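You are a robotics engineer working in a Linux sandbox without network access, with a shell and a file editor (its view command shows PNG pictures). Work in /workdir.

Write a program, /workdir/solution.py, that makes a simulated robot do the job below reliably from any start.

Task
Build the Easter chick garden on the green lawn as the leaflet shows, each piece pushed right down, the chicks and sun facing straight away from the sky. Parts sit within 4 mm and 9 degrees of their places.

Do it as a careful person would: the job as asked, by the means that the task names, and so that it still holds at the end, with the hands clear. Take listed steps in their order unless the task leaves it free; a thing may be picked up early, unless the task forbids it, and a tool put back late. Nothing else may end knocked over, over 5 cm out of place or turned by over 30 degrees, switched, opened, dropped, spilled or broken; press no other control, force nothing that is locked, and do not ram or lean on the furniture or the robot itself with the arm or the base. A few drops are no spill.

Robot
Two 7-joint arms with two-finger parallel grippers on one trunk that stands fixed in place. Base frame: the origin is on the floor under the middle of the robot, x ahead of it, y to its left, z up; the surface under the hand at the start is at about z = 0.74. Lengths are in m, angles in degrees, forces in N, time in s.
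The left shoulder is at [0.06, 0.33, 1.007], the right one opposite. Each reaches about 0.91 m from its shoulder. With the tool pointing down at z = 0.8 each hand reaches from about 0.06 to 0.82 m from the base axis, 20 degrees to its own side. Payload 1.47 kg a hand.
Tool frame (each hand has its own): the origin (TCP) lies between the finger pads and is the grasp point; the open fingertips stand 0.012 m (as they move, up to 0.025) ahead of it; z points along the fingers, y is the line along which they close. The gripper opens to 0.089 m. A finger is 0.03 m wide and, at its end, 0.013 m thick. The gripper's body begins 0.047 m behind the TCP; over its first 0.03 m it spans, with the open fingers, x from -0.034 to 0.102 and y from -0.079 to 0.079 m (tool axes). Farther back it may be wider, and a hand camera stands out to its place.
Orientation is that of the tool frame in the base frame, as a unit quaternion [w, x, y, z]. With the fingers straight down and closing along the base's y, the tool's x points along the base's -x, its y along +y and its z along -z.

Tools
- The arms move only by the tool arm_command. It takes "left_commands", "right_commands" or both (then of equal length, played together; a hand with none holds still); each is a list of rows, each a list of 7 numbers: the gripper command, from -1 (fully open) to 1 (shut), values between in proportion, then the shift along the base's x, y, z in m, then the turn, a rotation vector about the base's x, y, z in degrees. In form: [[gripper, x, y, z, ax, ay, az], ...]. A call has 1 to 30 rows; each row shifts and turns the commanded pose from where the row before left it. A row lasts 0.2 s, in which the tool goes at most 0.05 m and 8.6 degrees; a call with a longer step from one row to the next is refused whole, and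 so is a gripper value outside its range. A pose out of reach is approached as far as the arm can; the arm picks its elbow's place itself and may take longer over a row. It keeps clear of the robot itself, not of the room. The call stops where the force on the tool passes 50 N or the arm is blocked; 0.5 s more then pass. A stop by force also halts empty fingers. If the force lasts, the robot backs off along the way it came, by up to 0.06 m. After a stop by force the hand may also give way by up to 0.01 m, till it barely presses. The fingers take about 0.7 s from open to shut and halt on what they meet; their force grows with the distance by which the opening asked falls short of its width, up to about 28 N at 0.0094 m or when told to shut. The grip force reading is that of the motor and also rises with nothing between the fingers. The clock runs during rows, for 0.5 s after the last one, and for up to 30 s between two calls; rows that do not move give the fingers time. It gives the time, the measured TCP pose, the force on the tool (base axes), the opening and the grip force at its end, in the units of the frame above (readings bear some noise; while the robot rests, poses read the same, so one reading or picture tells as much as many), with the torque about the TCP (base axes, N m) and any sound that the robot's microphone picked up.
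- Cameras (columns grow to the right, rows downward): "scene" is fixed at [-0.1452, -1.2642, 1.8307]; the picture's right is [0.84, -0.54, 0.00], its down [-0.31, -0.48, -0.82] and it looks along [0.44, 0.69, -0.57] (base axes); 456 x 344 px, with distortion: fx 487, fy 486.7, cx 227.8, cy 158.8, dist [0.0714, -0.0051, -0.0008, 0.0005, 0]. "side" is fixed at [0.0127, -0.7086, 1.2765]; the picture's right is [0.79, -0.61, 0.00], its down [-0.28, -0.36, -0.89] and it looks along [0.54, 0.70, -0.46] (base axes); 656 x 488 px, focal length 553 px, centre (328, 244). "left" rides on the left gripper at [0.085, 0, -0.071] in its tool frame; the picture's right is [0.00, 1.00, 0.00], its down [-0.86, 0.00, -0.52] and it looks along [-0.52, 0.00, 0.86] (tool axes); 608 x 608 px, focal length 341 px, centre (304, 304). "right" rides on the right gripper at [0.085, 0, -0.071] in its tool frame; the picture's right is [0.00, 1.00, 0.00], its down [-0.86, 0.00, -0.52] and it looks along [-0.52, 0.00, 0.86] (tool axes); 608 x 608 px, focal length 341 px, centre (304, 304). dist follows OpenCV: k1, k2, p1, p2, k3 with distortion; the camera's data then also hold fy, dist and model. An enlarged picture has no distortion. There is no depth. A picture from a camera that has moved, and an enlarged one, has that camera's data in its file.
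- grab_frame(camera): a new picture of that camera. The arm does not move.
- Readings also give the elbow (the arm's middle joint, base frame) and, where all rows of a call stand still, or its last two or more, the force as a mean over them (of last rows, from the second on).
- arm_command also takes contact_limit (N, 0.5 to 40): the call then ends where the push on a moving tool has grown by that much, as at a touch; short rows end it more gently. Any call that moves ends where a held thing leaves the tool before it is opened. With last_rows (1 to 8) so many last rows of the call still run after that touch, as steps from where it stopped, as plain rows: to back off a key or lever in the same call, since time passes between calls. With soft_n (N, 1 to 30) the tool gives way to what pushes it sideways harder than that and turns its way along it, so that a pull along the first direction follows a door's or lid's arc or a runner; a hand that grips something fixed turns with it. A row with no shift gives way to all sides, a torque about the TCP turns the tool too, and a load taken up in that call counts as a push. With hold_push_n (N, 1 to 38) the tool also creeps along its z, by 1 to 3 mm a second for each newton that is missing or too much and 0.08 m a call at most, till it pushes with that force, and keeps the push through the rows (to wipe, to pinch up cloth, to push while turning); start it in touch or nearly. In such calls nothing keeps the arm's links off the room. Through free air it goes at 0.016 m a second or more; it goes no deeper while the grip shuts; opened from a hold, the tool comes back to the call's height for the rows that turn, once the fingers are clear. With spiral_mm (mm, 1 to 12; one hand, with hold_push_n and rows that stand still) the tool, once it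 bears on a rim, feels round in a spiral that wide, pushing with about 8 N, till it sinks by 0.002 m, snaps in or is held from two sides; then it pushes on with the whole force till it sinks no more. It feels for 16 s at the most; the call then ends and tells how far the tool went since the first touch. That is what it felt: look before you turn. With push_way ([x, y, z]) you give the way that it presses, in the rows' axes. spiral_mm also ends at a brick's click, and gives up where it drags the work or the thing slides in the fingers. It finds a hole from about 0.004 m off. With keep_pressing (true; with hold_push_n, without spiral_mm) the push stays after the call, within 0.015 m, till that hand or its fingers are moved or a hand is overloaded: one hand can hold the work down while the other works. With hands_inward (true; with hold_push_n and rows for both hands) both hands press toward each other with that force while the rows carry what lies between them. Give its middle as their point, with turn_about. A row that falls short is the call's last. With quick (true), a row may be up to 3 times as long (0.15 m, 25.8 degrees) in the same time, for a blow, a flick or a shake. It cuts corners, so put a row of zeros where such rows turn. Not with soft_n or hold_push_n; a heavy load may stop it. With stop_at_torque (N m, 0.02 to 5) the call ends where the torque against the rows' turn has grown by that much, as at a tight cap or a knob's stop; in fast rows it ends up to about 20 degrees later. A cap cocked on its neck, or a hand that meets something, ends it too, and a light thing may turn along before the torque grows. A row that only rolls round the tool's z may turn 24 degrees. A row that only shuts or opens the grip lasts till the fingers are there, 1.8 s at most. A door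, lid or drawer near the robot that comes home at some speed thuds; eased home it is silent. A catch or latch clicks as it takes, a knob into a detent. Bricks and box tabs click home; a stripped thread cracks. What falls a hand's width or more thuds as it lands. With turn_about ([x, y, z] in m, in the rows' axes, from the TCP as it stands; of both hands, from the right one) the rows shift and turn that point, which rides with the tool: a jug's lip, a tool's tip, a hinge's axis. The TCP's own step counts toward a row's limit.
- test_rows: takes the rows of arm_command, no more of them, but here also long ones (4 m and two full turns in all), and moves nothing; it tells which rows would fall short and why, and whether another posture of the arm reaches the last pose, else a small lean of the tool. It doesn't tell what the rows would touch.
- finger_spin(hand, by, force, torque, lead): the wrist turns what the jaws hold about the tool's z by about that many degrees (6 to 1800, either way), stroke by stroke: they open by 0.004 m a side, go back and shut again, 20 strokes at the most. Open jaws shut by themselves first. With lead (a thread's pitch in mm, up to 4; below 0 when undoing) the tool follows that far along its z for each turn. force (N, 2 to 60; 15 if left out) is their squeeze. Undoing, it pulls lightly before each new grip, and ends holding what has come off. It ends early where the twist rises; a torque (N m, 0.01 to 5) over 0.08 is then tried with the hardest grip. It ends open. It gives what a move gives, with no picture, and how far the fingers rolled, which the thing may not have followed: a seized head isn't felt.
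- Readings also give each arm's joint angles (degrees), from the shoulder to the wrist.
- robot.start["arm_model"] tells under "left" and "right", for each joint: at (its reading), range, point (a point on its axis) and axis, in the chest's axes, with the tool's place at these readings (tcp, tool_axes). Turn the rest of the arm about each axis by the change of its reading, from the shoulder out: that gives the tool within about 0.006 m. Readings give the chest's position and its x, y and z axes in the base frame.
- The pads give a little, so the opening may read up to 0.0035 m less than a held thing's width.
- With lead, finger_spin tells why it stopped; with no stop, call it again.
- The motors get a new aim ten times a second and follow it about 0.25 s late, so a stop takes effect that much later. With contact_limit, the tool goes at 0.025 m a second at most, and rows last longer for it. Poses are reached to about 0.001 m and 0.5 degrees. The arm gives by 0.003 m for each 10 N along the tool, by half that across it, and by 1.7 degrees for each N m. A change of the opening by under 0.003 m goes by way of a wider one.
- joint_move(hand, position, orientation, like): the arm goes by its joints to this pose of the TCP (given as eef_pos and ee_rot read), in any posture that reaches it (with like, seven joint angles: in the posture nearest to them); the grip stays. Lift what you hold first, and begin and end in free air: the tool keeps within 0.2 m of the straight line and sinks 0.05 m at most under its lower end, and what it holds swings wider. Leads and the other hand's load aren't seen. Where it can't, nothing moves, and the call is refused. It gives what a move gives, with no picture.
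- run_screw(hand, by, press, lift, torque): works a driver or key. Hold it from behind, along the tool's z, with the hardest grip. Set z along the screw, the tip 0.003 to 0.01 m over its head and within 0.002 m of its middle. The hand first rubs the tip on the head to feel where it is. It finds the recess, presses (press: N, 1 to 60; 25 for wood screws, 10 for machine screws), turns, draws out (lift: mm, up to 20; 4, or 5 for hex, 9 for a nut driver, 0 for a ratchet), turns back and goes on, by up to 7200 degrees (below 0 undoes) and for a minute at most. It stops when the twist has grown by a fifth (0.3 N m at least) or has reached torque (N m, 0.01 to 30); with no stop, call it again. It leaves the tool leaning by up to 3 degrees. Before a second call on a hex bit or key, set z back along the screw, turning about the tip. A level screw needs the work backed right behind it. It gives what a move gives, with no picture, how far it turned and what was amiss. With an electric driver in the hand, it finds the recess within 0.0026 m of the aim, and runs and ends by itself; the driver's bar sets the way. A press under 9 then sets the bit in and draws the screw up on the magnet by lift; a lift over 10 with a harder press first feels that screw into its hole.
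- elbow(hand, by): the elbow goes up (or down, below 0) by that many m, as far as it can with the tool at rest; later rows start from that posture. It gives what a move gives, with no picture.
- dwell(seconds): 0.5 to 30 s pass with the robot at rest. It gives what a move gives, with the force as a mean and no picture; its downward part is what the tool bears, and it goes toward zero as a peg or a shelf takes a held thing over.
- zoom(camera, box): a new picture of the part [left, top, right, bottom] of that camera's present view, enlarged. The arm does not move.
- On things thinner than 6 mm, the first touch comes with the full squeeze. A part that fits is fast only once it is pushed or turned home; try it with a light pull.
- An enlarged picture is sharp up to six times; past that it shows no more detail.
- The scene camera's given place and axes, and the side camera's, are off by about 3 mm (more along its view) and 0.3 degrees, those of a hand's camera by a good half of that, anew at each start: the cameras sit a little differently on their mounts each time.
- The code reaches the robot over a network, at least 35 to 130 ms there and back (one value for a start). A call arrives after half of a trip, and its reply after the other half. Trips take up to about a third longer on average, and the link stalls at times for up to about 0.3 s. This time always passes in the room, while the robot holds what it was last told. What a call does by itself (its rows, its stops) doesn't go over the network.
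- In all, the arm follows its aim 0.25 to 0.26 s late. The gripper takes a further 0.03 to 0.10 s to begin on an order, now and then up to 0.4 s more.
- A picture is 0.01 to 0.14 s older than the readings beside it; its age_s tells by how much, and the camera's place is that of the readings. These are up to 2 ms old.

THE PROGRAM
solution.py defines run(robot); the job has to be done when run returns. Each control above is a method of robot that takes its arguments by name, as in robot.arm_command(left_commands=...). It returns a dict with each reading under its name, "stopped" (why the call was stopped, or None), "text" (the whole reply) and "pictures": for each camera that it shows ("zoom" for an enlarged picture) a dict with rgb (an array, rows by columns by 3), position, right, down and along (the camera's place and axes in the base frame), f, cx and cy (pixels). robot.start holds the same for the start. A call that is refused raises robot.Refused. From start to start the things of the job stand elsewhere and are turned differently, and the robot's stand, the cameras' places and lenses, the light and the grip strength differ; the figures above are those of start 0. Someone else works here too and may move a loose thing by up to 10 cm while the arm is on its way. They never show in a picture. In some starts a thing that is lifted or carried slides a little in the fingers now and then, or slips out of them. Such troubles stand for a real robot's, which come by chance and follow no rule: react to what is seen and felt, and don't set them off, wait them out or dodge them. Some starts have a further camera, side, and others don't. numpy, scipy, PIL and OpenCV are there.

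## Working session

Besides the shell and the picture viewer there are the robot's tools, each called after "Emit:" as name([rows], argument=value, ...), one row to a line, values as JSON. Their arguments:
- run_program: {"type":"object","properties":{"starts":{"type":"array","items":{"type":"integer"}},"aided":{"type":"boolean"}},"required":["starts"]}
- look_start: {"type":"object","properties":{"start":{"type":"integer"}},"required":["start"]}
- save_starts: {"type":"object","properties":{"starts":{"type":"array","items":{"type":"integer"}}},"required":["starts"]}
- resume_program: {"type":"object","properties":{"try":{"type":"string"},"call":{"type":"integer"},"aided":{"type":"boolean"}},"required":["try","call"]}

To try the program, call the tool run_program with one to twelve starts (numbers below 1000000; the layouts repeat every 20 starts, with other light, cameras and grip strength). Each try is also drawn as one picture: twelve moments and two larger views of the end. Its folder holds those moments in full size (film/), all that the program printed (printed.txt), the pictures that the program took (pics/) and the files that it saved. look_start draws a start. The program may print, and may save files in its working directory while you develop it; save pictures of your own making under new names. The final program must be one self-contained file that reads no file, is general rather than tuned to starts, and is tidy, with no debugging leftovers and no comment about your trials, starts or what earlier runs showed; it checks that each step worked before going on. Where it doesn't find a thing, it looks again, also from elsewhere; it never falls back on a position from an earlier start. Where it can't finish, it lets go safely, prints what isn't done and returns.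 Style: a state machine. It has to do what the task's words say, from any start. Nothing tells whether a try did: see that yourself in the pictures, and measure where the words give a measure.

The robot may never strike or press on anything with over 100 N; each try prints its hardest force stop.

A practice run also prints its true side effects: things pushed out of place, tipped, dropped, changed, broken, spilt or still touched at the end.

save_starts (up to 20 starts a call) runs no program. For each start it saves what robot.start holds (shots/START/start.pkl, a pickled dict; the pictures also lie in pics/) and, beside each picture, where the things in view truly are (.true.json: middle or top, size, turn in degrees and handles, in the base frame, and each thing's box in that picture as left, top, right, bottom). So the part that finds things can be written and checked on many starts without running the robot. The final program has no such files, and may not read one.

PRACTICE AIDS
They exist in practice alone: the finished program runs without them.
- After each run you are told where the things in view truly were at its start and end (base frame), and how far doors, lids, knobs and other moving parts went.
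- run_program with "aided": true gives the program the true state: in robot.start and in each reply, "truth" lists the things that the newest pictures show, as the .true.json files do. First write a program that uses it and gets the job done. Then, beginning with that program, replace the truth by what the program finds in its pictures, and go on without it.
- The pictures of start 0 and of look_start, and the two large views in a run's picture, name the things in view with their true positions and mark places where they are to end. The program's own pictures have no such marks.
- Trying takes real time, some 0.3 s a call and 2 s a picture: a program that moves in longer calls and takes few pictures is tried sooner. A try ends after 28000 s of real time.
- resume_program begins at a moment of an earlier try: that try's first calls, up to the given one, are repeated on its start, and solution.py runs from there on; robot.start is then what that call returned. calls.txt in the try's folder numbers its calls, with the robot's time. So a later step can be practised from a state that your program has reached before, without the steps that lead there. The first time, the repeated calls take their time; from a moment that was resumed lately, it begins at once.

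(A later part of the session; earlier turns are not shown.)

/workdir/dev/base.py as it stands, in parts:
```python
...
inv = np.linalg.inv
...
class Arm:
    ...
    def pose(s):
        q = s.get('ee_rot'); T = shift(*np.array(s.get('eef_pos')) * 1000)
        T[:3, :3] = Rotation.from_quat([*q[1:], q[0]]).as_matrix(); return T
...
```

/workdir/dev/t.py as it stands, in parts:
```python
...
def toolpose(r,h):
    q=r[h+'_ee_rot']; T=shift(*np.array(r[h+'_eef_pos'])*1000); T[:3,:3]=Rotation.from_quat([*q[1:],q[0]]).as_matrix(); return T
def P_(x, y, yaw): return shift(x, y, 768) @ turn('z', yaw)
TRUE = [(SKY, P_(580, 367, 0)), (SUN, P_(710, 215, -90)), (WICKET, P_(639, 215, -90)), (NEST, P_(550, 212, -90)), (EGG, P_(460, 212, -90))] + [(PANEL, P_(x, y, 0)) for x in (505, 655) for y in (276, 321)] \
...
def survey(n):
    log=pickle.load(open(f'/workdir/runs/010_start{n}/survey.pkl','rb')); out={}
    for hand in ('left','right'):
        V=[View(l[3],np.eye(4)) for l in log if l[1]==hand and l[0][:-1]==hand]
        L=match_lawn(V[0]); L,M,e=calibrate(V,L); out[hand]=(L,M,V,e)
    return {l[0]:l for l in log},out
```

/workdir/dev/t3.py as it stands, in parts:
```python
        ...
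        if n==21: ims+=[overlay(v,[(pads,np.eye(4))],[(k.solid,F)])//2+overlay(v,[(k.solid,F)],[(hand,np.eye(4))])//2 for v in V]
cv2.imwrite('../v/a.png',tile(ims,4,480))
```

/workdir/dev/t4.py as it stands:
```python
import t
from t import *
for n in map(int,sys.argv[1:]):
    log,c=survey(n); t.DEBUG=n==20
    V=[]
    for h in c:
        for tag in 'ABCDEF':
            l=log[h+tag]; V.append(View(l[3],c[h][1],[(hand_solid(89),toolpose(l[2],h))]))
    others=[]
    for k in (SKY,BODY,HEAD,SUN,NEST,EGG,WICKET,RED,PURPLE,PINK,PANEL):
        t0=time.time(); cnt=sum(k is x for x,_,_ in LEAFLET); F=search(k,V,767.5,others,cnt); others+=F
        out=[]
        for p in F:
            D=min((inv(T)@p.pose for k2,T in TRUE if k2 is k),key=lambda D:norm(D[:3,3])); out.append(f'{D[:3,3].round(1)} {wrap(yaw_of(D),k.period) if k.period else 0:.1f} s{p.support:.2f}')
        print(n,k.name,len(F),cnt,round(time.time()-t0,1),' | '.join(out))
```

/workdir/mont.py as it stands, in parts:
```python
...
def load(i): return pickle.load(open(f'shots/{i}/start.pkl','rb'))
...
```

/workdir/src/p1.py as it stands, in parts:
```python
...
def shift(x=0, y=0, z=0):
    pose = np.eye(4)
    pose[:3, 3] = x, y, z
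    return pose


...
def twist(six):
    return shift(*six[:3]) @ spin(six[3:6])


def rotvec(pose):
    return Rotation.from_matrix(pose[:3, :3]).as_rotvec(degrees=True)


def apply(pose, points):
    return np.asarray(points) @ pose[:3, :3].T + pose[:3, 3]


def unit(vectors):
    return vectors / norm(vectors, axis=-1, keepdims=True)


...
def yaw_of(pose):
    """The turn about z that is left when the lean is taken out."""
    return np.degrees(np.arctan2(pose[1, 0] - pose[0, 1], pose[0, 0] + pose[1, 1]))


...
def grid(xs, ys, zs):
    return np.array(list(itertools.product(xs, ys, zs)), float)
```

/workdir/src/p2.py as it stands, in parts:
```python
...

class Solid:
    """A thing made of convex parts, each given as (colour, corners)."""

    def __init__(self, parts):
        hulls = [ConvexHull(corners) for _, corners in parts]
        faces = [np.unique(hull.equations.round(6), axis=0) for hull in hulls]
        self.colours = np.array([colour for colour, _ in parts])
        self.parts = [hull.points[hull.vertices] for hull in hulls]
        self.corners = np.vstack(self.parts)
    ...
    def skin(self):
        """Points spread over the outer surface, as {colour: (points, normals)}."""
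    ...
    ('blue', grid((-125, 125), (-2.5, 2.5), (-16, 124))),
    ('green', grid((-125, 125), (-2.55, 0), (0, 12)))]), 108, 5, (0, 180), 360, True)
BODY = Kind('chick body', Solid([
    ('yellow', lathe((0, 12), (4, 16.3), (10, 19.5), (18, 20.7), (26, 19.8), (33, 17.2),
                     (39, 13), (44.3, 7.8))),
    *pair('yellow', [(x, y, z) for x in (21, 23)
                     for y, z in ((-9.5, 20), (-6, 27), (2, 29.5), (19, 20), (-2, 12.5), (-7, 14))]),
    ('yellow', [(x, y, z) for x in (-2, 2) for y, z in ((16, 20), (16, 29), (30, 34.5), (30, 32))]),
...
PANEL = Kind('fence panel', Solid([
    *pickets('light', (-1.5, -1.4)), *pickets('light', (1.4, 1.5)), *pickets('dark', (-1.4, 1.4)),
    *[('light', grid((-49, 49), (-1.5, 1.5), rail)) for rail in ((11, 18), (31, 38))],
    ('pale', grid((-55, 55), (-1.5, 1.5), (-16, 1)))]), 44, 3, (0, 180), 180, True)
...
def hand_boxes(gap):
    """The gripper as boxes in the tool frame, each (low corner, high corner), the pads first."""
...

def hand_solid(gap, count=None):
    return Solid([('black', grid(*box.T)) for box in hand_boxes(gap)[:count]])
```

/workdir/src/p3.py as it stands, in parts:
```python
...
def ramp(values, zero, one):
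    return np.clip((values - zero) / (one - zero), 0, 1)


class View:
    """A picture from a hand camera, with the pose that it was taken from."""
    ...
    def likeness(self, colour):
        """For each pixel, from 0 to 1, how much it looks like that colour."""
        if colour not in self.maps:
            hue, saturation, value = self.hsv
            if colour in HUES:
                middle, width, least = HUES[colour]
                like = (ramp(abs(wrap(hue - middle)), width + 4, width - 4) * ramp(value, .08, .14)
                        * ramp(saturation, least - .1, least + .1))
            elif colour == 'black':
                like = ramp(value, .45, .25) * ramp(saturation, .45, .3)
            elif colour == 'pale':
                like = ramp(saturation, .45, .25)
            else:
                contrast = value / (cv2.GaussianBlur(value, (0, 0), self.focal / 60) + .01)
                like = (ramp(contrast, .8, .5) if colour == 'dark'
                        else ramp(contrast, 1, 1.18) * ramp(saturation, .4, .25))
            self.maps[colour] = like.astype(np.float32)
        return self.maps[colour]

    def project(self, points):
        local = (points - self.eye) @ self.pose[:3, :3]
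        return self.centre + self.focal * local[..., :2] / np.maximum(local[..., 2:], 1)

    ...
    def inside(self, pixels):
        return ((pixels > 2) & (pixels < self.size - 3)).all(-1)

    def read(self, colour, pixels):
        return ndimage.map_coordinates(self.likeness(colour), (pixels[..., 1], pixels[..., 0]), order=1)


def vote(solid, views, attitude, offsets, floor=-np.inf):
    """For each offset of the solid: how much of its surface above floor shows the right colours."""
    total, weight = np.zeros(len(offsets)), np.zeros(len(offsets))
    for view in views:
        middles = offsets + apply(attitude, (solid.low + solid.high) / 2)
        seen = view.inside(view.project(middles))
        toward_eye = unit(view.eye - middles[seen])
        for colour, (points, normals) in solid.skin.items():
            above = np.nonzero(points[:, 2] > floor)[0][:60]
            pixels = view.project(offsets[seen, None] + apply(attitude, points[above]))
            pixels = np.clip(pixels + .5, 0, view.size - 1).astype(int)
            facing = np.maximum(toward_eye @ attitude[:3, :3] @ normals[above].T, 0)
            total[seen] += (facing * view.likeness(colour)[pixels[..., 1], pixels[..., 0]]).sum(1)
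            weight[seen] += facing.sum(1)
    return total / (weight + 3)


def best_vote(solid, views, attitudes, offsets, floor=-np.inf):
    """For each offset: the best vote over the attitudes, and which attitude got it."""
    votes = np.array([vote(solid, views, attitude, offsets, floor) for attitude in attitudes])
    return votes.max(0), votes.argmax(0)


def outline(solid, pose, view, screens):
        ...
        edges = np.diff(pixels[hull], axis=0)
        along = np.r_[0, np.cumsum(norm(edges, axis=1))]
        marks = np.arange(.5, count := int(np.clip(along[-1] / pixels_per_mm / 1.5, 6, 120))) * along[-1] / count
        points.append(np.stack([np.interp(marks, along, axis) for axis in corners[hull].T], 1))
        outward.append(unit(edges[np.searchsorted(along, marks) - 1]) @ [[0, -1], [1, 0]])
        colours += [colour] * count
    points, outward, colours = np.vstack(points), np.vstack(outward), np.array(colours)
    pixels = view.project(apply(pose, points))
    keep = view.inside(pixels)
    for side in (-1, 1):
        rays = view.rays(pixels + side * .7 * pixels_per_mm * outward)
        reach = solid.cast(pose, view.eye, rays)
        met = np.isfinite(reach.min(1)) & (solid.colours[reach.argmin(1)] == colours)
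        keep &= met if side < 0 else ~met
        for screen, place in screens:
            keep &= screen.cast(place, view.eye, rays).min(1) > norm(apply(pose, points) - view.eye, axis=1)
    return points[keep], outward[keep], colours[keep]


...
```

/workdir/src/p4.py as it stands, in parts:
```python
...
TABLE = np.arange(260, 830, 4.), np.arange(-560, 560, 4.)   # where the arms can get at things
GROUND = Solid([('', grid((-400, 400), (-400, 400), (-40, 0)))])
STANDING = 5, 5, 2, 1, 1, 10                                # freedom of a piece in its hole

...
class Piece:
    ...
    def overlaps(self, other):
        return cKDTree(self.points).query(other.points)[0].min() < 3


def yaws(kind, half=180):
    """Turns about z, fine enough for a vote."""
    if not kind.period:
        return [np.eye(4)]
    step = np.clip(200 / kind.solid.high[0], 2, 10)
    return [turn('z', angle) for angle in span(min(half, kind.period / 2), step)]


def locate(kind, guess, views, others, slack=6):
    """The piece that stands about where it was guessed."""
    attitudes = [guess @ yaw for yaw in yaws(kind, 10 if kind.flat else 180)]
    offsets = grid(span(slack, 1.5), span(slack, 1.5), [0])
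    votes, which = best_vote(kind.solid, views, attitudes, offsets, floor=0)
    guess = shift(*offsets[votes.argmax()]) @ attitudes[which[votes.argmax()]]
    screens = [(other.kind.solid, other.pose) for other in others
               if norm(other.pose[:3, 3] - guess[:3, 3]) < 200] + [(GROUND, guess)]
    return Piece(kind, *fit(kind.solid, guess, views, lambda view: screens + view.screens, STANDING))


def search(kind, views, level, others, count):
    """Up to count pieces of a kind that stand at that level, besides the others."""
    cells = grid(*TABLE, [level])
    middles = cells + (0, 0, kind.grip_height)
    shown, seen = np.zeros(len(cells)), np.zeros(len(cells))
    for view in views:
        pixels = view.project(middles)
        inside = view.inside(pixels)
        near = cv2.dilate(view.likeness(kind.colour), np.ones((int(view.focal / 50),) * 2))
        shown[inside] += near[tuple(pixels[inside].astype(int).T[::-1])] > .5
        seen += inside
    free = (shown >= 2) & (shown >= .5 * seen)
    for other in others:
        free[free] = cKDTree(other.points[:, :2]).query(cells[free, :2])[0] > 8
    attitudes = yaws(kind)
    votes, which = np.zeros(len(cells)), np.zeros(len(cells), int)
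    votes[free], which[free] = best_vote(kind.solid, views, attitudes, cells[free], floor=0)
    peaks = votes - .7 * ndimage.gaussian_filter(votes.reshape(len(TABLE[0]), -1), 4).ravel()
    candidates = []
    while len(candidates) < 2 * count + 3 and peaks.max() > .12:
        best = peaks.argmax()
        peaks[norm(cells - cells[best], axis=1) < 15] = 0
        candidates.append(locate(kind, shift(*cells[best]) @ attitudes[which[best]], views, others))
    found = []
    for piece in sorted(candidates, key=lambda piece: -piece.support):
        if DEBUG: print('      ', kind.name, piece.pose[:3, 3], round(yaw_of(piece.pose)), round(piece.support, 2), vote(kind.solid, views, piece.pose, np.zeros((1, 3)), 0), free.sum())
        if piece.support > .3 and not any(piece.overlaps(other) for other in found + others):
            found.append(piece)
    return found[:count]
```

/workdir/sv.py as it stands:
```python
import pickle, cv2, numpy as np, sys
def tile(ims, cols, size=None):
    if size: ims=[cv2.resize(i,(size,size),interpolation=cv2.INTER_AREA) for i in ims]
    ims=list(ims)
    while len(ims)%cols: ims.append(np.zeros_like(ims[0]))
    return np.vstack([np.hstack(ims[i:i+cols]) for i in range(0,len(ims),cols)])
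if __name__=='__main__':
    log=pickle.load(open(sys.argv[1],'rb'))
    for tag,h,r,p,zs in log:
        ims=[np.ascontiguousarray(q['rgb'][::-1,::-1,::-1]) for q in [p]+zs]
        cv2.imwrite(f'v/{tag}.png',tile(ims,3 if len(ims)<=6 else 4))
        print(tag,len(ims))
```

```bash
cd /workdir/src && python - <<'E'
s=open('p2.py').read()
s=s.replace("'pale'","PLAIN").replace('class Solid:','''PLAIN = ''   # the colour of parts that pictures are not asked about


class Solid:''')
s=s.replace('''def hand_solid(gap, count=None):
    return Solid([('black', grid(*box.T)) for box in hand_boxes(gap)[:count]])''','''def hand_solid(gap):
    """What of the gripper stands in the cameras' way."""
    return Solid([('black' if index < 4 else PLAIN, grid(*box.T))
                  for index, box in enumerate(hand_boxes(gap)[:9])])''')
open('p2.py','w').write(s)
s=open('p3.py').read()
s=s.replace("""            elif colour == 'pale':
                like = ramp(saturation, .45, .25)
""","")
s=s.replace("""        for colour, (points, normals) in solid.skin.items():
""","""        for colour in solid.skin.keys() - {PLAIN}:
            points, normals = solid.skin[colour]
""")
s=s.replace("keep = view.inside(pixels)","keep = view.inside(pixels) & (colours != PLAIN)")
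open('p3.py','w').write(s)
E
sed -i "s/Solid(\[('', grid/Solid([(PLAIN, grid/" p4.py
cd ../dev && cat > t5.py <<'E'
from t import *
log,c=survey(20); V=[];N=[]
for h in c:
    for tag in 'ABCDEF':
        l=log[h+tag]; V.append(View(l[3],c[h][1],[(hand_solid(89),toolpose(l[2],h))])); N.append(h[0]+tag)
for k,T in [(PANEL,P_(505,276,0)),(PANEL,P_(655,321,0)),(PANEL,P_(561.5,277.5,0)),(PANEL,P_(308.5,326,55)),(BODY,P_(570,-262,-125)),(BODY,P_(566.5,-265.5,-139))]:
    print(k.name,T[:3,3],vote(k.solid,V,T,np.zeros((1,3)),0))
    for col,(p,n) in k.solid.skin.items():
        if not col: continue
        a=np.nonzero(p[:,2]>0)[0][:60]; s=''
        for v,nm in zip(V,N):
            if not v.inside(v.project(T[:3,3]+[0,0,20])): continue
            f=np.maximum(unit(v.eye-T[:3,3])@T[:3,:3]@n[a].T,0); L=v.read(col,v.project(apply(T,p[a])))
            s+=f' {nm} {(f*L).sum()/f.sum():.2f}/{f.sum():.0f}'
        print('   ',col,len(a),s)
E
python t5.py
```

```text
fence panel [505. 276. 768.] [0.37]
    dark 60  lD 0.03/13 lE 0.45/12 lF 0.20/17 rC 0.08/6
    light 60  lD 0.54/3 lE 0.79/14 lF 0.26/4 rC 0.54/25
fence panel [655. 321. 768.] [0.28]
    dark 60  lA 0.17/15 lD 0.10/21 lE 0.06/13 lF 0.07/11 rC 0.06/9
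    light 60  lA 0.49/21 lD 0.54/6 lE 0.44/17 lF 0.70/3 rC 0.49/25
fence panel [561.5 277.5 768. ] [0.3]
    dark 60  lA 0.07/12 lD 0.10/17 lE 0.21/9 lF 0.07/15 rC 0.19/5
    light 60  lA 0.41/21 lD 0.85/3 lE 0.53/15 lF 0.34/5 rC 0.40/25
fence panel [308.5 326.  768. ] [0.22]
    dark 60  lB 0.09/9 lE 0.13/7 lF 0.30/14 rB 0.10/9 rC 0.17/16
    light 60  lB 0.35/24 lE 0.00/22 lF 0.43/18 rB 0.32/24 rC 0.09/22
chick body [ 570. -262.  768.] [0.63]
    orange 60  lB 0.43/27 lC 0.54/24 rA 0.72/25 rB 0.47/27 rD 0.54/26 rE 0.43/27 rF 0.00/26
    wood 0  lB nan/0 lC nan/0 rA nan/0 rB nan/0 rD nan/0 rE nan/0 rF nan/0
    yellow 60  lB 0.50/21 lC 0.88/20 rA 0.91/17 rB 0.56/21 rD 0.89/15 rE 0.85/18 rF 0.95/15
chick body [ 566.5 -265.5  768. ] [0.66]
    orange 60  lB 0.60/27 lC 0.68/23 rA 0.79/25 rB 0.58/27 rD 0.65/26 rE 0.61/27 rF 0.00/26
    wood 0  lB nan/0 lC nan/0 rA nan/0 rB nan/0 rD nan/0 rE nan/0 rF nan/0
    yellow 60  lB 0.41/20 lC 0.85/18 rA 0.81/15 rB 0.45/20 rD 0.82/16 rE 0.82/17 rF 0.78/17/workdir/dev/t5.py:14: RuntimeWarning: invalid value encountered in scalar divide
  s+=f' {nm} {(f*L).sum()/f.sum():.2f}/{f.sum():.0f}'
```

```bash
cd /workdir/dev && python t4.py 20 22 | grep -v "^       [a-z ]*tulip\|^       nest\|^       wicket"
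```

```text
       sky [579.42 367.38 767.25] -180 0.7 [0.74] 1776
       sky [579.23 370.08 768.93] -179 0.66 [0.75] 1776
       sky [589.97 385.23 764.99] -170 0.18 [0.6] 1776
       sky [719.31 388.06 767.97] -163 0.07 [0.43] 1776
       sky [637.94 390.99 767.44] -150 0.06 [0.55] 1776
20 sky 1 1 21.7 [-0.6  0.4 -0.7] -179.9 s0.70
       chick body [ 470.12 -261.17  768.  ] -69 0.59 [0.48] 1014
       chick body [ 569.8  -261.66  768.13] -126 0.59 [0.64] 1014
       chick body [ 569.8  -261.64  768.11] -126 0.58 [0.64] 1014
       chick body [ 669.88 -261.58  767.94] -81 0.53 [0.52] 1014
       chick body [ 572.65 -260.4   768.05] -172 0.3 [0.49] 1014
       chick body [ 470.87 -258.76  769.22] -117 0.28 [0.42] 1014
       chick body [ 670.59 -259.53  767.17] -128 0.25 [0.42] 1014
       chick body [ 561.95 -262.31  769.61] 146 0.09 [0.43] 1014
       chick body [ 576.72 -240.76  766.74] -109 0.04 [0.36] 1014
20 chick body 3 3 13.8 [-0.7  0.4 -0. ] 0.6 s0.59 | [-0.2 -0.4  0.1] -0.6 s0.59 | [-0.4 -0.  -0.1] -0.9 s0.53
       chick head [ 570.04 -339.52  768.3 ] -76 0.8 [0.72] 551
       chick head [ 570.04 -339.46  768.33] -75 0.8 [0.73] 551
       chick head [ 470.13 -339.43  768.13] -119 0.77 [0.68] 551
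       chick head [ 470.08 -339.49  768.11] -120 0.77 [0.68] 551
       chick head [ 669.86 -340.14  767.86] -142 0.76 [0.8] 551
       chick head [ 670.14 -340.14  767.94] -141 0.75 [0.8] 551
       chick head [ 670.13 -339.97  768.01] -140 0.74 [0.8] 551
       chick head [ 467.7  -277.16  765.2 ] -104 0.2 [0.53] 551
       chick head [ 577.69 -281.56  769.04] -42 0.18 [0.44] 551
20 chick head 3 3 11.4 [-0.5  0.2  0.3] -0.8 s0.80 | [-0.6 -0.2  0.1] 0.7 s0.77 | [ 0.2  0.  -0.1] -1.9 s0.76
       sun [709.22 215.19 768.52] -107 0.32 [0.59] 88
       sun [708.96 215.3  768.06] 67 0.3 [0.55] 88
       sun [713.75 225.11 762.88] 74 0.13 [0.39] 88
       sun [ 534.23 -179.37  768.91] 70 0.04 [0.64] 88
       sun [ 644.29 -539.36  769.62] 113 0.04 [0.23] 88
20 sun 1 1 9.5 [-0.2 -0.8  0.5] -17.3 s0.32
20 nest 1 1 1.9 [-1.  -0.9  0.1] 0.0 s0.80
       egg [459.56 211.29 768.31] -5 0.53 [0.7] 2548
       egg [695.  386.  767.5] 0 0 [0.74] 2548
       egg [466.  388.5 767.5] 0 0 [0.71] 2548
       egg [634.5 385.5 767.5] 0 0 [0.74] 2548
       egg [530.5 385.5 767.5] 0 0 [0.72] 2548
20 egg 1 1 0.9 [ 0.7 -0.4  0.3] 0.0 s0.53
20 wicket 1 1 2.1 [-0.   0.  -1.7] 1.0 s0.77
20 red tulip 2 2 3.7 [ 0.5 -0.3  0.6] 0.0 s0.54 | [ 0.3 -0.3  0. ] 0.0 s0.42
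20 purple tulip 2 2 5.0 [ 0.2 -0.6  0.4] 0.0 s0.70 | [-0.5 -0.5  0.1] 0.0 s0.68
20 pink tulip 1 1 2.9 [ 0.4 -0.4 -0.8] 0.0 s0.66
       fence panel [522.22 320.01 767.56] 1 0.31 [0.38] 5503
       fence panel [317.88 220.22 769.3 ] -38 0.19 [0.35] 5503
       fence panel [ 301.96 -287.05  767.66] 38 0.18 [0.32] 5503
       fence panel [ 334.8  -259.52  768.41] 39 0.18 [0.32] 5503
       fence panel [ 367.71 -232.75  768.32] 39 0.12 [0.31] 5503
       fence panel [348.07 195.67 768.49] -38 0.12 [0.38] 5503
       fence panel [312.22 200.99 766.47] -35 0.05 [0.13] 5503
       fence panel [376.14 170.62 766.32] -36 0.05 [0.31] 5503
       fence panel [283.4  442.26 764.27] -76 0.04 [0.2] 5503
       fence panel [290.9  421.04 768.77] -64 0.04 [0.29] 5503
       fence panel [316.9  358.54 768.25] -65 0.02 [0.28] 5503
20 fence panel 1 4 47.5 [17.2 -1.  -0.4] 0.6 s0.31
22 sky 1 1 18.3 [-0.2  3.1 -1.7] -180.0 s0.78
22 chick body 3 3 11.5 [ 0.4  0.8 -0.9] 0.6 s0.58 | [ 0.8  0.2 -0.7] -0.6 s0.55 | [ 0.2  0.3 -1. ] -0.4 s0.52
22 chick head 3 3 9.1 [0.8 0.7 0.1] -0.6 s0.79 | [ 0.1  0.9 -0.6] 0.5 s0.74 | [ 0.2  1.3 -0.7] -2.4 s0.74
22 sun 1 1 8.0 [-0.7  0.9 -2.2] 0.4 s0.39
22 nest 1 1 1.8 [ 0.2 -0.1 -1.8] 0.0 s0.73
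22 egg 1 1 0.9 [ 1.1 -0.1 -1.2] 0.0 s0.48
22 wicket 1 1 2.0 [ 0.2  0.9 -2.7] 0.5 s0.77
22 red tulip 2 2 3.4 [ 1.5  0.5 -0.8] 0.0 s0.50 | [ 0.8 -0.2  0.6] 0.0 s0.38
22 purple tulip 2 2 4.7 [ 2.   0.3 -0.9] 0.0 s0.61 | [ 2.1 -0.1 -1.5] 0.0 s0.56
22 pink tulip 1 1 2.8 [0.8 0.4 0.4] 0.0 s0.59
22 fence panel 2 4 34.3 [ 1.  -0.6 -2.4] -0.7 s0.42 | [-1.7 -1.2 -2.1] 0.6 s0.37
```

```bash
cd /workdir/src && python - <<'E'
s=open('p3.py').read()
a=s.index("def vote("); b=s.index("def best_vote")
s=s[:a]+'''def vote(solid, views, attitude, offsets, floor=-np.inf):
    """For each offset of the solid: how far its surface above floor shows the right colours."""
    total, middle = np.zeros(len(offsets)), apply(attitude, (solid.low + solid.high) / 2)
    for view in views:
        seen = view.inside(view.project(offsets + middle))
        origins = ((offsets[seen] + middle - view.eye) @ view.pose[:3, :3]).astype(np.float32)
        toward_eye = -unit(origins) * (300 / origins[:, 2:]) ** 2
        for colour in solid.skin.keys() - {PLAIN}:
            points, normals = solid.skin[colour]
            above = np.nonzero(points[:, 2] > floor)[0][:60]
            arms = ((apply(attitude, points[above]) - middle) @ view.pose[:3, :3]).astype(np.float32)
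            facing = toward_eye @ (normals[above] @ attitude[:3, :3].T @ view.pose[:3, :3]).T.astype(np.float32)
            scale = view.focal / (origins[:, 2:] + arms[:, 2])
            column, row = (np.clip((origins[:, k, None] + arms[:, k]) * scale + float(view.centre[k] + .5),
                                   0, view.size - 1).astype(np.int32) for k in (0, 1))
            total[seen] += (np.maximum(facing, 0) * (view.likeness(colour)[row, column] - .25)).sum(1)
    return total


'''+s[b:]
open('p3.py','w').write(s)
s=open('p4.py').read()
s=s.replace("peaks.max() > .12","peaks.max() > 3").replace("    peaks = votes - .7","    votes = np.maximum(votes, 0)\n    peaks = votes - .7")
open('p4.py','w').write(s)
s=open('p2.py').read()
s=s.replace("('green', grid((-125, 125), (-2.55, 0), (0, 12)))","('green', grid((-125, 125), (-2.55, 0), (0, 18)))")
open('p2.py','w').write(s)
E
cd ../dev; python t4.py 20 22 | grep -v "^       [a-z ]*tulip\|^       nest\|^       wicket\|^       chick\|^       egg"
```

```text
       sky [579.51 366.67 767.25] 0 0.67 [40.55] 1776
       sky [579.34 364.98 767.42] 0 0.64 [49.65] 1776
       sky [613.45 364.7  768.04] 0 0.51 [38.2] 1776
       sky [536.14 364.36 768.9 ] 0 0.47 [42.4] 1776
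       sky [543.17 364.4  768.74] 0 0.47 [45.5] 1776
20 sky 1 1 5.9 [-0.5 -0.3 -0.8] 0.0 s0.67
20 chick body 3 3 7.5 [-0.7  0.4  0. ] 0.5 s0.60 | [-0.2 -0.4  0.2] -0.7 s0.59 | [-0.4 -0.  -0.1] -0.9 s0.53
20 chick head 3 3 7.1 [-0.6  0.2  0.3] 0.4 s0.80 | [-0.6 -0.2  0.1] 0.7 s0.77 | [ 0.2  0.  -0.1] -1.9 s0.76
       sun [710.06 215.51 766.98] 91 0.54 [111.03] 88
       sun [710.37 215.67 767.26] 90 0.43 [110.74] 88
       sun [709.04 215.29 768.12] -96 0.31 [109.49] 88
       sun [ 534.23 -179.37  768.91] 70 0.04 [214.26] 88
20 sun 1 1 5.4 [-0.5  0.1 -1. ] 0.5 s0.54
20 nest 1 1 1.5 [-1.  -0.9  0.1] 0.0 s0.80
20 egg 1 1 0.5 [ 0.7 -0.4  0.3] 0.0 s0.52
20 wicket 1 1 1.4 [-0.3  0.1 -1.8] 1.1 s0.76
20 red tulip 2 2 1.6 [ 0.5 -0.3  0.6] 0.0 s0.54 | [ 0.3 -0.3  0. ] 0.0 s0.42
20 purple tulip 2 2 1.3 [ 0.2 -0.6  0.4] 0.0 s0.70 | [-0.  -0.5  0.1] 0.0 s0.68
20 pink tulip 1 1 1.7 [ 0.4 -0.4 -0.8] 0.0 s0.66
       fence panel [504.51 275.3  767.08] 0 0.43 [11.95] 5503
       fence panel [503.56 319.91 767.72] 0 0.39 [13.39] 5503
       fence panel [485.13 275.26 767.17] 0 0.34 [6.77] 5503
       fence panel [482.63 319.91 767.98] 1 0.33 [5.61] 5503
       fence panel [522.22 320.01 767.56] 1 0.31 [7.93] 5503
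       fence panel [317.88 220.22 769.3 ] -38 0.19 [8.17] 5503
       fence panel [348.05 195.76 768.48] -38 0.11 [10.58] 5503
       fence panel [332.51 252.94 773.5 ] -78 0.1 [6.67] 5503
       fence panel [312.22 200.99 766.47] -35 0.05 [-6.95] 5503
       fence panel [377.97 171.47 767.12] -36 0.04 [9.68] 5503
       fence panel [348.35 194.46 769.06] -40 0.04 [8.36] 5503
20 fence panel 2 4 24.6 [-0.5 -0.7 -0.9] -0.3 s0.43 | [-1.4 -1.1 -0.3] 0.4 s0.39
22 sky 1 1 6.0 [-0.5  1.3 -1.7] 0.1 s0.77
22 chick body 3 3 7.0 [ 0.4  0.8 -0.9] 0.6 s0.58 | [ 0.8  0.2 -0.7] -0.6 s0.55 | [ 0.2  0.3 -1. ] -0.4 s0.52
22 chick head 3 3 6.2 [0.8 0.7 0.1] -0.6 s0.79 | [ 0.   1.  -0.6] 0.8 s0.74 | [-0.3  1.5 -0.5] 0.9 s0.73
22 sun 1 1 5.3 [-0.7  0.9 -2.2] 0.4 s0.39
22 nest 1 1 1.4 [ 0.2 -0.1 -1.8] 0.0 s0.73
22 egg 1 1 0.5 [ 0.8 -0.2 -0.5] 0.0 s0.51
22 wicket 1 1 1.6 [ 0.2  0.9 -2.7] 0.5 s0.77
22 red tulip 2 2 1.9 [ 1.5  0.5 -0.8] 0.0 s0.50 | [ 0.8 -0.2  0.6] 0.0 s0.38
22 purple tulip 2 2 1.6 [ 1.2  0.1 -1.3] 0.0 s0.55 | [ 1.3 -0.1 -1.6] 0.0 s0.53
22 pink tulip 1 1 1.5 [1.  0.4 0.3] 0.0 s0.59
22 fence panel 2 4 23.8 [ 1.  -0.6 -2.4] -0.7 s0.42 | [-1.7 -1.2 -2.1] 0.6 s0.37
```

```bash
cd /workdir/dev && cat > t2.py <<'E'
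from t import *
log,c=survey(23)
def face(v,T,xs,zs):
    P=apply(T,np.stack(np.broadcast_arrays(xs[None],-2.5,zs[:,None]),2)); u=v.project(P).astype(np.float32)
    im=cv2.remap(v.rgb,u[...,0],u[...,1],cv2.INTER_CUBIC)[...,::-1].copy()
    for x in range(-120,121,20): cv2.line(im,((x+130)*4,0),((x+130)*4,999),(255,0,255),1); cv2.putText(im,str(x),((x+130)*4,12),0,.4,(0,0,0))
    for z in range(0,121,20): cv2.line(im,(0,(130-z)*4),(9999,(130-z)*4),(255,0,255),1); cv2.putText(im,str(z),(0,(130-z)*4),0,.4,(0,0,0))
    return im
old={l[0]:l for l in pickle.load(open('../runs/009_start4/survey.pkl','rb'))}
print([k for k in old if 'sky' in k])
ims=[face(c['left'][2][4],TRUE[0][1],np.arange(-130,130,.25),np.arange(130,-22,-.25))]
for k in old:
    if 'sky' in k: ims.append(np.ascontiguousarray(old[k][4][0]['rgb'][::-1,::-1,::-1]) if old[k][4] else np.ascontiguousarray(old[k][3]['rgb'][::-1,::-1,::-1]))
cv2.imwrite('../v/a.png',np.hstack(ims[:3]))
E
python t2.py
```

```text
['sky180', 'sky90']
```

View /workdir/v/a.png

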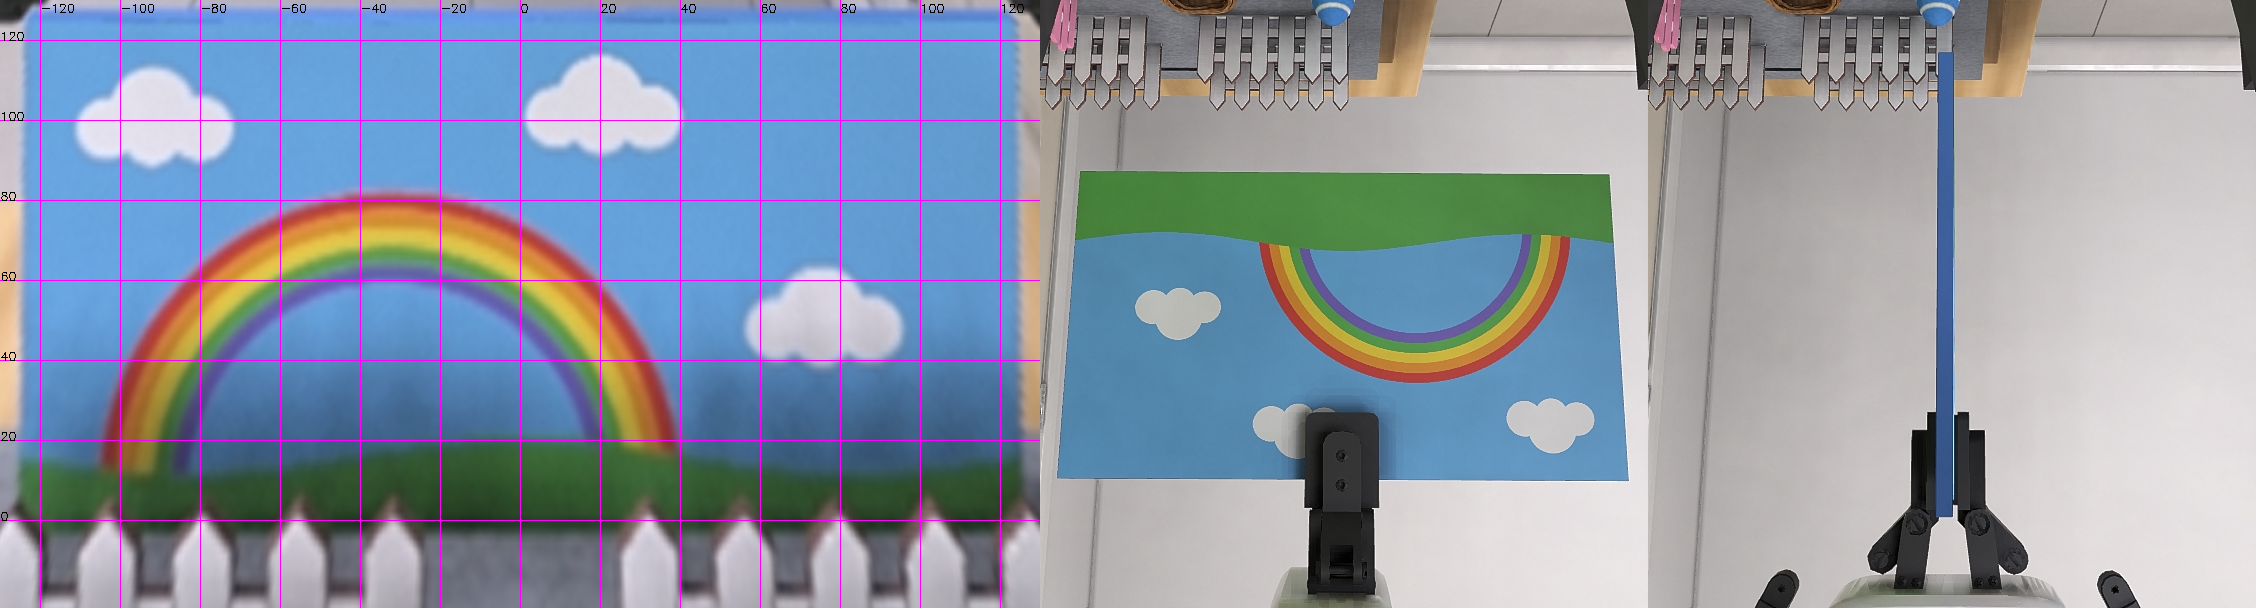

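```bash
cd /workdir/src && python - <<'E'
s=open('p2.py').read()
s=s.replace("('green', grid((-125, 125), (-2.55, 0), (0, 18)))])","('green', grid((-125, 125), (-2.55, -2.5), (-16, 11))),\n    (PLAIN, grid((-125, 125), (-2.55, -2.5), (11, 21)))])")
open('p2.py','w').write(s)
s=open('p3.py').read()
s=s.replace("""        met = np.isfinite(reach.min(1)) & (solid.colours[reach.argmin(1)] == colours)
        keep &= met if side < 0 else ~met
""","""        met = np.where(np.isfinite(reach.min(1)), solid.colours[reach.argmin(1)], 'nothing')
        keep &= (met == colours) if side < 0 else (met != colours) & (met != PLAIN)
""")
open('p3.py','w').write(s)
E
cd ../dev && cat > t5.py <<'E'
from t import *
ims=[]
for n in (20,22):
  log,c=survey(n); h='left'
  for mode in (0,1,2):
    V=[View(log[h+tag][3],c[h][1],[(hand_solid(89),toolpose(log[h+tag][2],h))]) for tag in 'DEF']
    for v in V:
        hue,sat,val=v.hsv; con=val/(cv2.GaussianBlur(val,(0,0),v.focal/60)+.01)
        if mode>=1: v.maps['dark']=ramp(con,1,.75)
        if mode==2:
            con=cv2.GaussianBlur(val,(0,0),.5)/(cv2.GaussianBlur(val,(0,0),v.focal/100)+.01); v.maps['light']=ramp(con,1,1.12)*ramp(sat,.4,.25); v.maps['dark']=ramp(con,1,.85)
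    xs,ys=np.arange(300,780,3.),np.arange(150,450,3.); cells=grid(xs,ys,[767.5])
    s,w=best_vote(PANEL.solid,V,yaws(PANEL)[::1],cells,0); s=s.reshape(len(xs),-1)
    print(n,mode,[vote(PANEL.solid,V,T,np.zeros((1,3)),0)[0].round(1) for k,T in TRUE if k is PANEL],s.max(),s[:25].max())
    ims.append(cv2.resize(cv2.applyColorMap((np.clip(s/s.max(),0,1)*255).astype(np.uint8),cv2.COLORMAP_JET)[::-1,::-1],None,fx=3,fy=3,interpolation=cv2.INTER_NEAREST))
    for k,T in TRUE:
        if k is PANEL:
            p=locate(k,T@twist([2,1.5,0,0,0,2]),V,[Piece(k2,T2) for k2,T2 in TRUE if T2 is not T]); D=inv(T)@p.pose; print('    ',D[:3,3],rotvec(D),round(p.support,2))
cv2.imwrite('../v/a.png',tile(ims,6))
E
python t5.py
```

```text
20 0 [np.float64(6.6), np.float64(6.3), np.float64(-0.1), np.float64(-1.5)] 8.723513573408127 6.559782013297081
     [-0.6  -0.31 -1.18] [-1.35 -0.47 -0.39] 0.52
     [-0.23 -0.75 -0.92] [-2.36 -0.61  0.08] 0.52
     [-1.8   0.27 -1.26] [-0.71  0.52  0.14] 0.41
     [-0.23  0.07 -1.23] [-1.5  -0.7  -0.05] 0.51
20 1 [np.float64(16.9), np.float64(13.3), np.float64(8.3), np.float64(4.0)] 26.977319061756134 7.109423473477364
     [-0.65 -0.25 -1.19] [-1.18 -0.59 -0.46] 0.49
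     [-0.34 -0.71 -1.34] [-2.33 -0.78  0.06] 0.49
     [-0.5   0.09 -1.08] [-1.05 -0.42 -0.01] 0.48
     [-0.08 -0.06 -1.22] [-1.74 -0.71 -0.1 ] 0.53
20 2 [np.float64(17.1), np.float64(12.5), np.float64(8.6), np.float64(5.4)] 26.70685651898384 7.248856857419014
     [-0.99 -0.22 -1.18] [-1.13 -0.25 -0.4 ] 0.55
     [-0.49 -0.85 -1.26] [-2.39 -0.56  0.1 ] 0.5
     [-0.28  0.04 -1.13] [-1.22 -0.56 -0.06] 0.51
     [-0.13 -0.1  -1.25] [-1.78 -0.67 -0.1 ] 0.53
22 0 [np.float64(5.3), np.float64(4.1), np.float64(-1.2), np.float64(-1.5)] 6.701844424009323 6.2931167781353
     [ 0.64 -0.54 -1.86] [-1.34 -0.9  -0.6 ] 0.45
     [ 0.73 -1.01 -2.71] [-2.38 -1.22  0.12] 0.45
     [-1.83 -0.25 -1.47] [-0.71  0.48  0.12] 0.35
     [-0.29 -0.63 -1.96] [-1.82 -0.62 -0.18] 0.43
22 1 [np.float64(19.4), np.float64(15.9), np.float64(8.0), np.float64(8.1)] 27.192660957574844 7.259616360068321
     [ 0.69 -0.51 -1.75] [-1.13 -1.   -0.61] 0.44
     [ 0.67 -1.01 -2.82] [-2.45 -1.22  0.1 ] 0.45
     [-0.12  0.46 -1.83] [-0.81  0.09  1.17] 0.42
     [ 0.29 -0.77 -1.95] [-2.11 -1.05 -0.23] 0.48
22 2 [np.float64(20.8), np.float64(16.8), np.float64(10.5), np.float64(10.7)] 26.47269433736801 7.337433904409409
     [ 0.47 -0.5  -1.83] [-1.19 -0.89 -0.57] 0.48
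     [ 0.34 -1.21 -2.81] [-2.57 -0.78  0.21] 0.46
     [-1.19 -0.24 -1.51] [-0.81 -0.01  0.06] 0.43
     [ 0.55 -0.85 -1.8 ] [-2.18 -1.23 -0.24] 0.51
```

View /workdir/v/a.png

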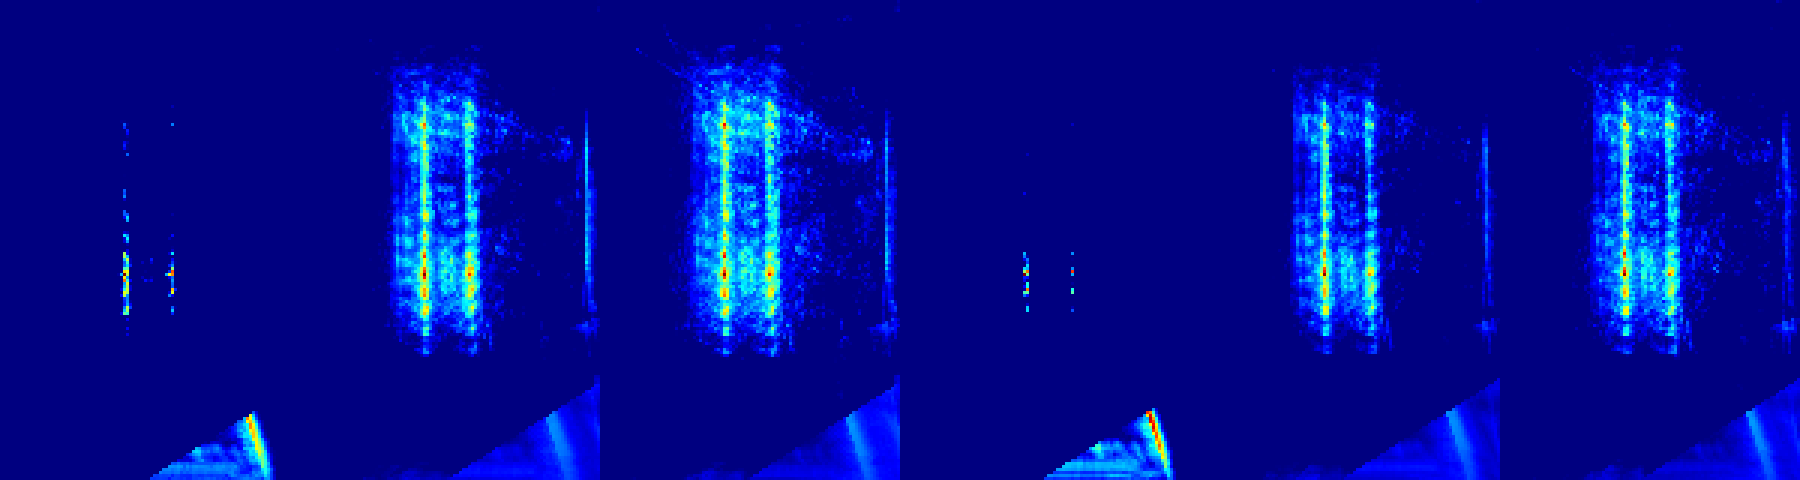

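```bash
cd /workdir/src && python - <<'E'
s=open('p3.py').read()
s=s.replace("self.focal / 60","self.focal / 80").replace("ramp(contrast, .8, .5)","ramp(contrast, 1, .8)").replace("ramp(contrast, 1, 1.18)","ramp(contrast, 1, 1.15)")
s=s.replace('''    def read(self''','''    def shows(self, points):
        """Whether the points are in the picture, and near enough to make something of them."""
        return self.inside(self.project(points)) & (norm(points - self.eye, axis=-1) < 1.3 * self.focal)

    def read(self''')
s=s.replace("seen = view.inside(view.project(offsets + middle))","seen = view.shows(offsets + middle)")
open('p3.py','w').write(s)
s=open('p4.py').read()
a=s.index("def search(")
s=s[:a]+'''def search(kind, views, level, others, count):
    """Up to count pieces of a kind that stand at that level, besides the others."""
    cells = grid(*TABLE, [level])
    middles = cells + (0, 0, kind.grip_height)
    shown, seen = np.zeros(len(cells)), np.zeros(len(cells))
    for view in views:
        inside = view.shows(middles)
        near = cv2.dilate(view.likeness(kind.colour), np.ones((int(view.focal / 50),) * 2))
        shown[inside] += near[tuple(view.project(middles[inside]).astype(int).T[::-1])] > .5
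        seen += inside
    likely = (shown >= 2) & (shown >= .5 * seen)
    attitudes = yaws(kind)
    votes, which = np.zeros(len(cells)), np.zeros(len(cells), int)
    votes[likely], which[likely] = best_vote(kind.solid, views, attitudes, cells[likely], floor=0)
    peaks = votes - .7 * ndimage.gaussian_filter(votes.clip(0).reshape(len(TABLE[0]), -1), 4).ravel()
    cells, which, peaks = cells[votes > 2], which[votes > 2], peaks[votes > 2]
    found = []
    for _ in range(count):
        left, candidates = peaks.copy(), []
        for other in others + found:
            left[cKDTree(other.points[:, :2]).query(cells[:, :2])[0] < 8] = 0
        while len(candidates) < 5 and left.max(initial=0) > 0:
            best = left.argmax()
            left[norm(cells - cells[best], axis=1) < 15] = 0
            candidates.append(locate(kind, shift(*cells[best]) @ attitudes[which[best]], views, others + found))
        if DEBUG: print('      ', kind.name, [(*p.pose[:2, 3].round().tolist(), round(yaw_of(p.pose)), round(float(p.support), 2)) for p in candidates])
        candidates = [piece for piece in candidates
                      if piece.support > SURE and not any(piece.overlaps(other) for other in others + found)]
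        if not candidates:
            break
        found.append(max(candidates, key=lambda piece: piece.support))
    return found


'''
s=s.replace('''    attitudes = [guess @ yaw''','''    views = [view for view in views if view.shows(apply(guess, (0, 0, kind.grip_height / 2)))]
    attitudes = [guess @ yaw''')
s=s.replace("STANDING =","SURE = .3                                                   # share of an outline that must be seen\nSTANDING =")
open('p4.py','w').write(s)
E
cd ../dev; (python t4.py 20 22 > /tmp/a.txt &  python t4.py 21 23 > /tmp/b.txt; wait; cat /tmp/a.txt /tmp/b.txt | grep -v "^       [a-z ]*tulip\|^       chick"; python t3.py | grep panel | cut -d']' -f4-)
```

```text
       sky [(579.0, 367.0, 0, 0.88), (578.0, 368.0, 0, 0.89), (579.0, 367.0, 0, 0.87), (605.0, 368.0, 0, 0.63), (521.0, 368.0, 0, 0.51)]
20 sky 1 1 4.5 [-2.2  0.5 -0.9] -0.0 s0.89
20 chick body 3 3 7.5 [-0.9  0.6  0.6] 0.3 s0.63 | [-0.4 -0.4  0.8] -1.1 s0.61 | [-0.5  0.   0.3] -1.0 s0.56
20 chick head 3 3 3.9 [-0.5  0.3  0.4] -0.1 s0.93 | [-0.6 -0.2  0.6] 0.5 s0.91 | [-0.3 -0.2  0.2] 1.4 s0.90
       sun [(525.0, -180.0, 86, 0.03), (710.0, 215.0, 91, 0.56), (709.0, 223.0, 92, 0.17), (711.0, 205.0, -89, 0.16)]
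20 sun 1 1 3.6 [-0.3 -0.4 -1.2] 0.7 s0.56
       nest [(549.0, 212.0, -4, 0.71), (549.0, 212.0, -4, 0.72), (549.0, 212.0, 1, 0.73), (549.0, 212.0, -2, 0.72), (549.0, 215.0, -6, 0.45)]
20 nest 1 1 1.3 [-0.3 -1.  -0.1] 0.0 s0.73
       egg [(460.0, 211.0, -6, 0.52), (466.0, 386.0, 0, 0.0), (694.0, 384.0, 3, 0.86), (638.0, 384.0, 0, 0.0), (466.0, 394.0, 0, 0.0)]
20 egg 1 1 0.5 [ 0.8 -0.4  0. ] 0.0 s0.52
       wicket [(639.0, 215.0, 91, 0.83), (639.0, 215.0, 91, 0.83), (639.0, 216.0, 90, 0.87), (694.0, -413.0, 18, 0.13), (710.0, -421.0, -91, 0.17)]
20 wicket 1 1 1.1 [-0.7 -0.3 -2. ] 0.2 s0.87
20 red tulip 2 2 0.6 [ 0.3 -0.3 -0.7] 0.0 s0.62 | [ 0.3  0.1 -1.3] 0.0 s0.56
20 purple tulip 2 2 0.8 [ 0.2 -0.7  0.6] 0.0 s0.74 | [ 0.1 -0.6 -0.1] 0.0 s0.73
20 pink tulip 1 1 1.0 [ 0.3 -0.2 -1. ] 0.0 s0.80
       fence panel [(635.0, 321.0, 0, 0.43), (374.0, 174.0, -36, 0.02), (505.0, 320.0, 0, 0.5), (356.0, 162.0, -33, 0.0), (380.0, 170.0, -37, 0.02)]
       fence panel [(635.0, 321.0, 0, 0.43), (374.0, 174.0, -36, 0.02), (356.0, 162.0, -33, 0.0), (380.0, 170.0, -37, 0.02), (504.0, 276.0, 0, 0.53)]
       fence panel [(635.0, 321.0, 0, 0.43), (374.0, 174.0, -36, 0.02), (356.0, 162.0, -33, 0.0), (380.0, 170.0, -37, 0.02), (378.0, 148.0, -32, 0.05)]
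       fence panel [(374.0, 174.0, -36, 0.02), (356.0, 162.0, -33, 0.0), (380.0, 170.0, -37, 0.02), (378.0, 148.0, -32, 0.05), (655.0, 276.0, 0, 0.51)]
20 fence panel 4 4 23.7 [-0.5 -0.9 -1.3] 0.1 s0.50 | [-0.9 -0.3 -1.2] -0.4 s0.53 | [-19.9   0.   -1.5] -0.1 s0.43 | [-0.3  0.1 -1.2] -0.0 s0.51
22 sky 1 1 5.2 [ 0.   1.  -2.4] -0.0 s0.84
22 chick body 3 3 8.8 [ 0.4  1.  -0.5] 0.4 s0.60 | [ 0.7  0.6 -0.4] -0.9 s0.60 | [ 0.2  0.3 -1. ] 0.1 s0.54
22 chick head 3 3 3.4 [ 0.9  0.7 -0.4] -0.4 s0.94 | [-0.2  1.5 -0.5] -1.4 s0.89 | [ 0.   1.  -0.4] 0.4 s0.88
22 sun 1 1 3.8 [-0.2 -0.4 -2.5] 1.5 s0.39
22 nest 1 1 1.3 [ 0.2 -0.3 -1.9] 0.0 s0.76
22 egg 1 1 0.5 [ 0.9 -0.  -1.2] 0.0 s0.49
22 wicket 1 1 1.2 [ 1.  -0.3 -3. ] -0.0 s0.81
22 red tulip 2 2 0.7 [ 1.3  0.4 -1.3] 0.0 s0.64 | [ 0.9 -0.3  0.2] 0.0 s0.53
22 purple tulip 2 2 0.7 [ 1.3  0.2 -1.5] 0.0 s0.71 | [ 1.5 -0.  -1.5] 0.0 s0.69
22 pink tulip 1 1 0.7 [ 1.4  0.5 -0.9] 0.0 s0.78
22 fence panel 4 4 31.0 [ 0.6 -0.7 -1.8] -0.2 s0.51 | [ 0.6 -1.1 -2.8] 0.1 s0.46 | [ 0.5 -0.5 -1.8] -0.6 s0.47 | [-125.3 -103.4   -0.5] -36.9 s0.49
21 sky 1 1 4.0 [ 0.  -0.1 -1. ] -0.0 s0.90
21 chick body 3 3 6.9 [-0.1  0.8  0.3] 0.4 s0.60 | [-0.4  0.   0.3] -0.5 s0.57 | [-0.3  0.3  0.1] -0.4 s0.57
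21 chick head 3 3 3.7 [0.1 0.7 0. ] 0.1 s0.94 | [-0.6  0.7 -0.2] 1.5 s0.90 | [-0.5  0.5  0.2] 0.7 s0.89
21 sun 1 1 1.5 [ 0.2 -0.1 -1. ] 0.7 s0.52
21 nest 1 1 1.8 [ 0.5 -0.2 -0.2] 0.0 s0.71
21 egg 1 1 0.7 [ 1.  -0.1 -0.1] 0.0 s0.57
21 wicket 1 1 1.0 [ 0.2  0.6 -2.6] 0.8 s0.89
21 red tulip 2 2 0.8 [ 0.4  0.4 -0.4] 0.0 s0.75 | [ 0.6  0.5 -0.2] 0.0 s0.68
21 purple tulip 2 2 0.8 [ 0.4  0.5 -0.5] 0.0 s0.86 | [0.7 0.2 0.1] 0.0 s0.85
21 pink tulip 1 1 0.4 [ 0.4  0.8 -0.8] 0.0 s0.88
21 fence panel 4 4 32.7 [-0.1 -0.7 -1.2] -0.4 s0.56 | [ 0.4 -0.6 -0.8] -0.0 s0.55 | [ 0.1 -0.4 -0.8] 0.1 s0.55 | [-0.4 -1.3 -1.4] 0.2 s0.54
23 sky 1 1 4.2 [ 0.5  0.9 -0.1] 0.1 s0.90
23 chick body 3 3 8.4 [-0.3  0.2  0.7] -0.7 s0.62 | [-0.2  0.4  0.8] -0.8 s0.61 | [-0.3  0.6  0.6] 0.5 s0.60
23 chick head 3 3 4.5 [0.  0.5 0.4] -0.6 s0.95 | [-0.2  0.4  0.5] -1.5 s0.90 | [-0.4  0.2  0.5] 0.4 s0.87
23 sun 1 1 1.3 [-0.   0.4 -0.2] 1.2 s0.43
23 nest 1 1 1.3 [-0.1  0.4  0.6] 0.0 s0.77
23 egg 1 1 0.5 [0.8 0.6 1. ] 0.0 s0.50
23 wicket 1 1 1.1 [-0.4  1.2 -1.1] 0.3 s0.89
23 red tulip 2 2 0.9 [ 0.4  0.1 -0.2] 0.0 s0.67 | [ 0.6  0.3 -0.7] 0.0 s0.62
23 purple tulip 2 2 0.7 [ 0.3 -0.   0.1] 0.0 s0.85 | [ 0.6 -0.3  0.4] 0.0 s0.84
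23 pink tulip 1 1 0.5 [ 0.4  0.3 -0.2] 0.0 s0.86
23 fence panel 4 4 36.8 [ 1.3 -0.4 -0.1] -0.1 s0.55 | [ 1.  -0.3 -0.8] 0.0 s0.51 | [-19.   -0.   -0.5] -0.5 s0.44 | [-0.6  0.2 -0.7] 0.0 s0.53Traceback (most recent call last):
  File "/workdir/dev/t3.py", line 12, in <module>
    hand=hand_solid(gap); pads=hand_solid(gap,4)
                               ~~~~~~~~~~^^^^^^^
TypeError: hand_solid() takes 1 positional argument but 2 were given
```

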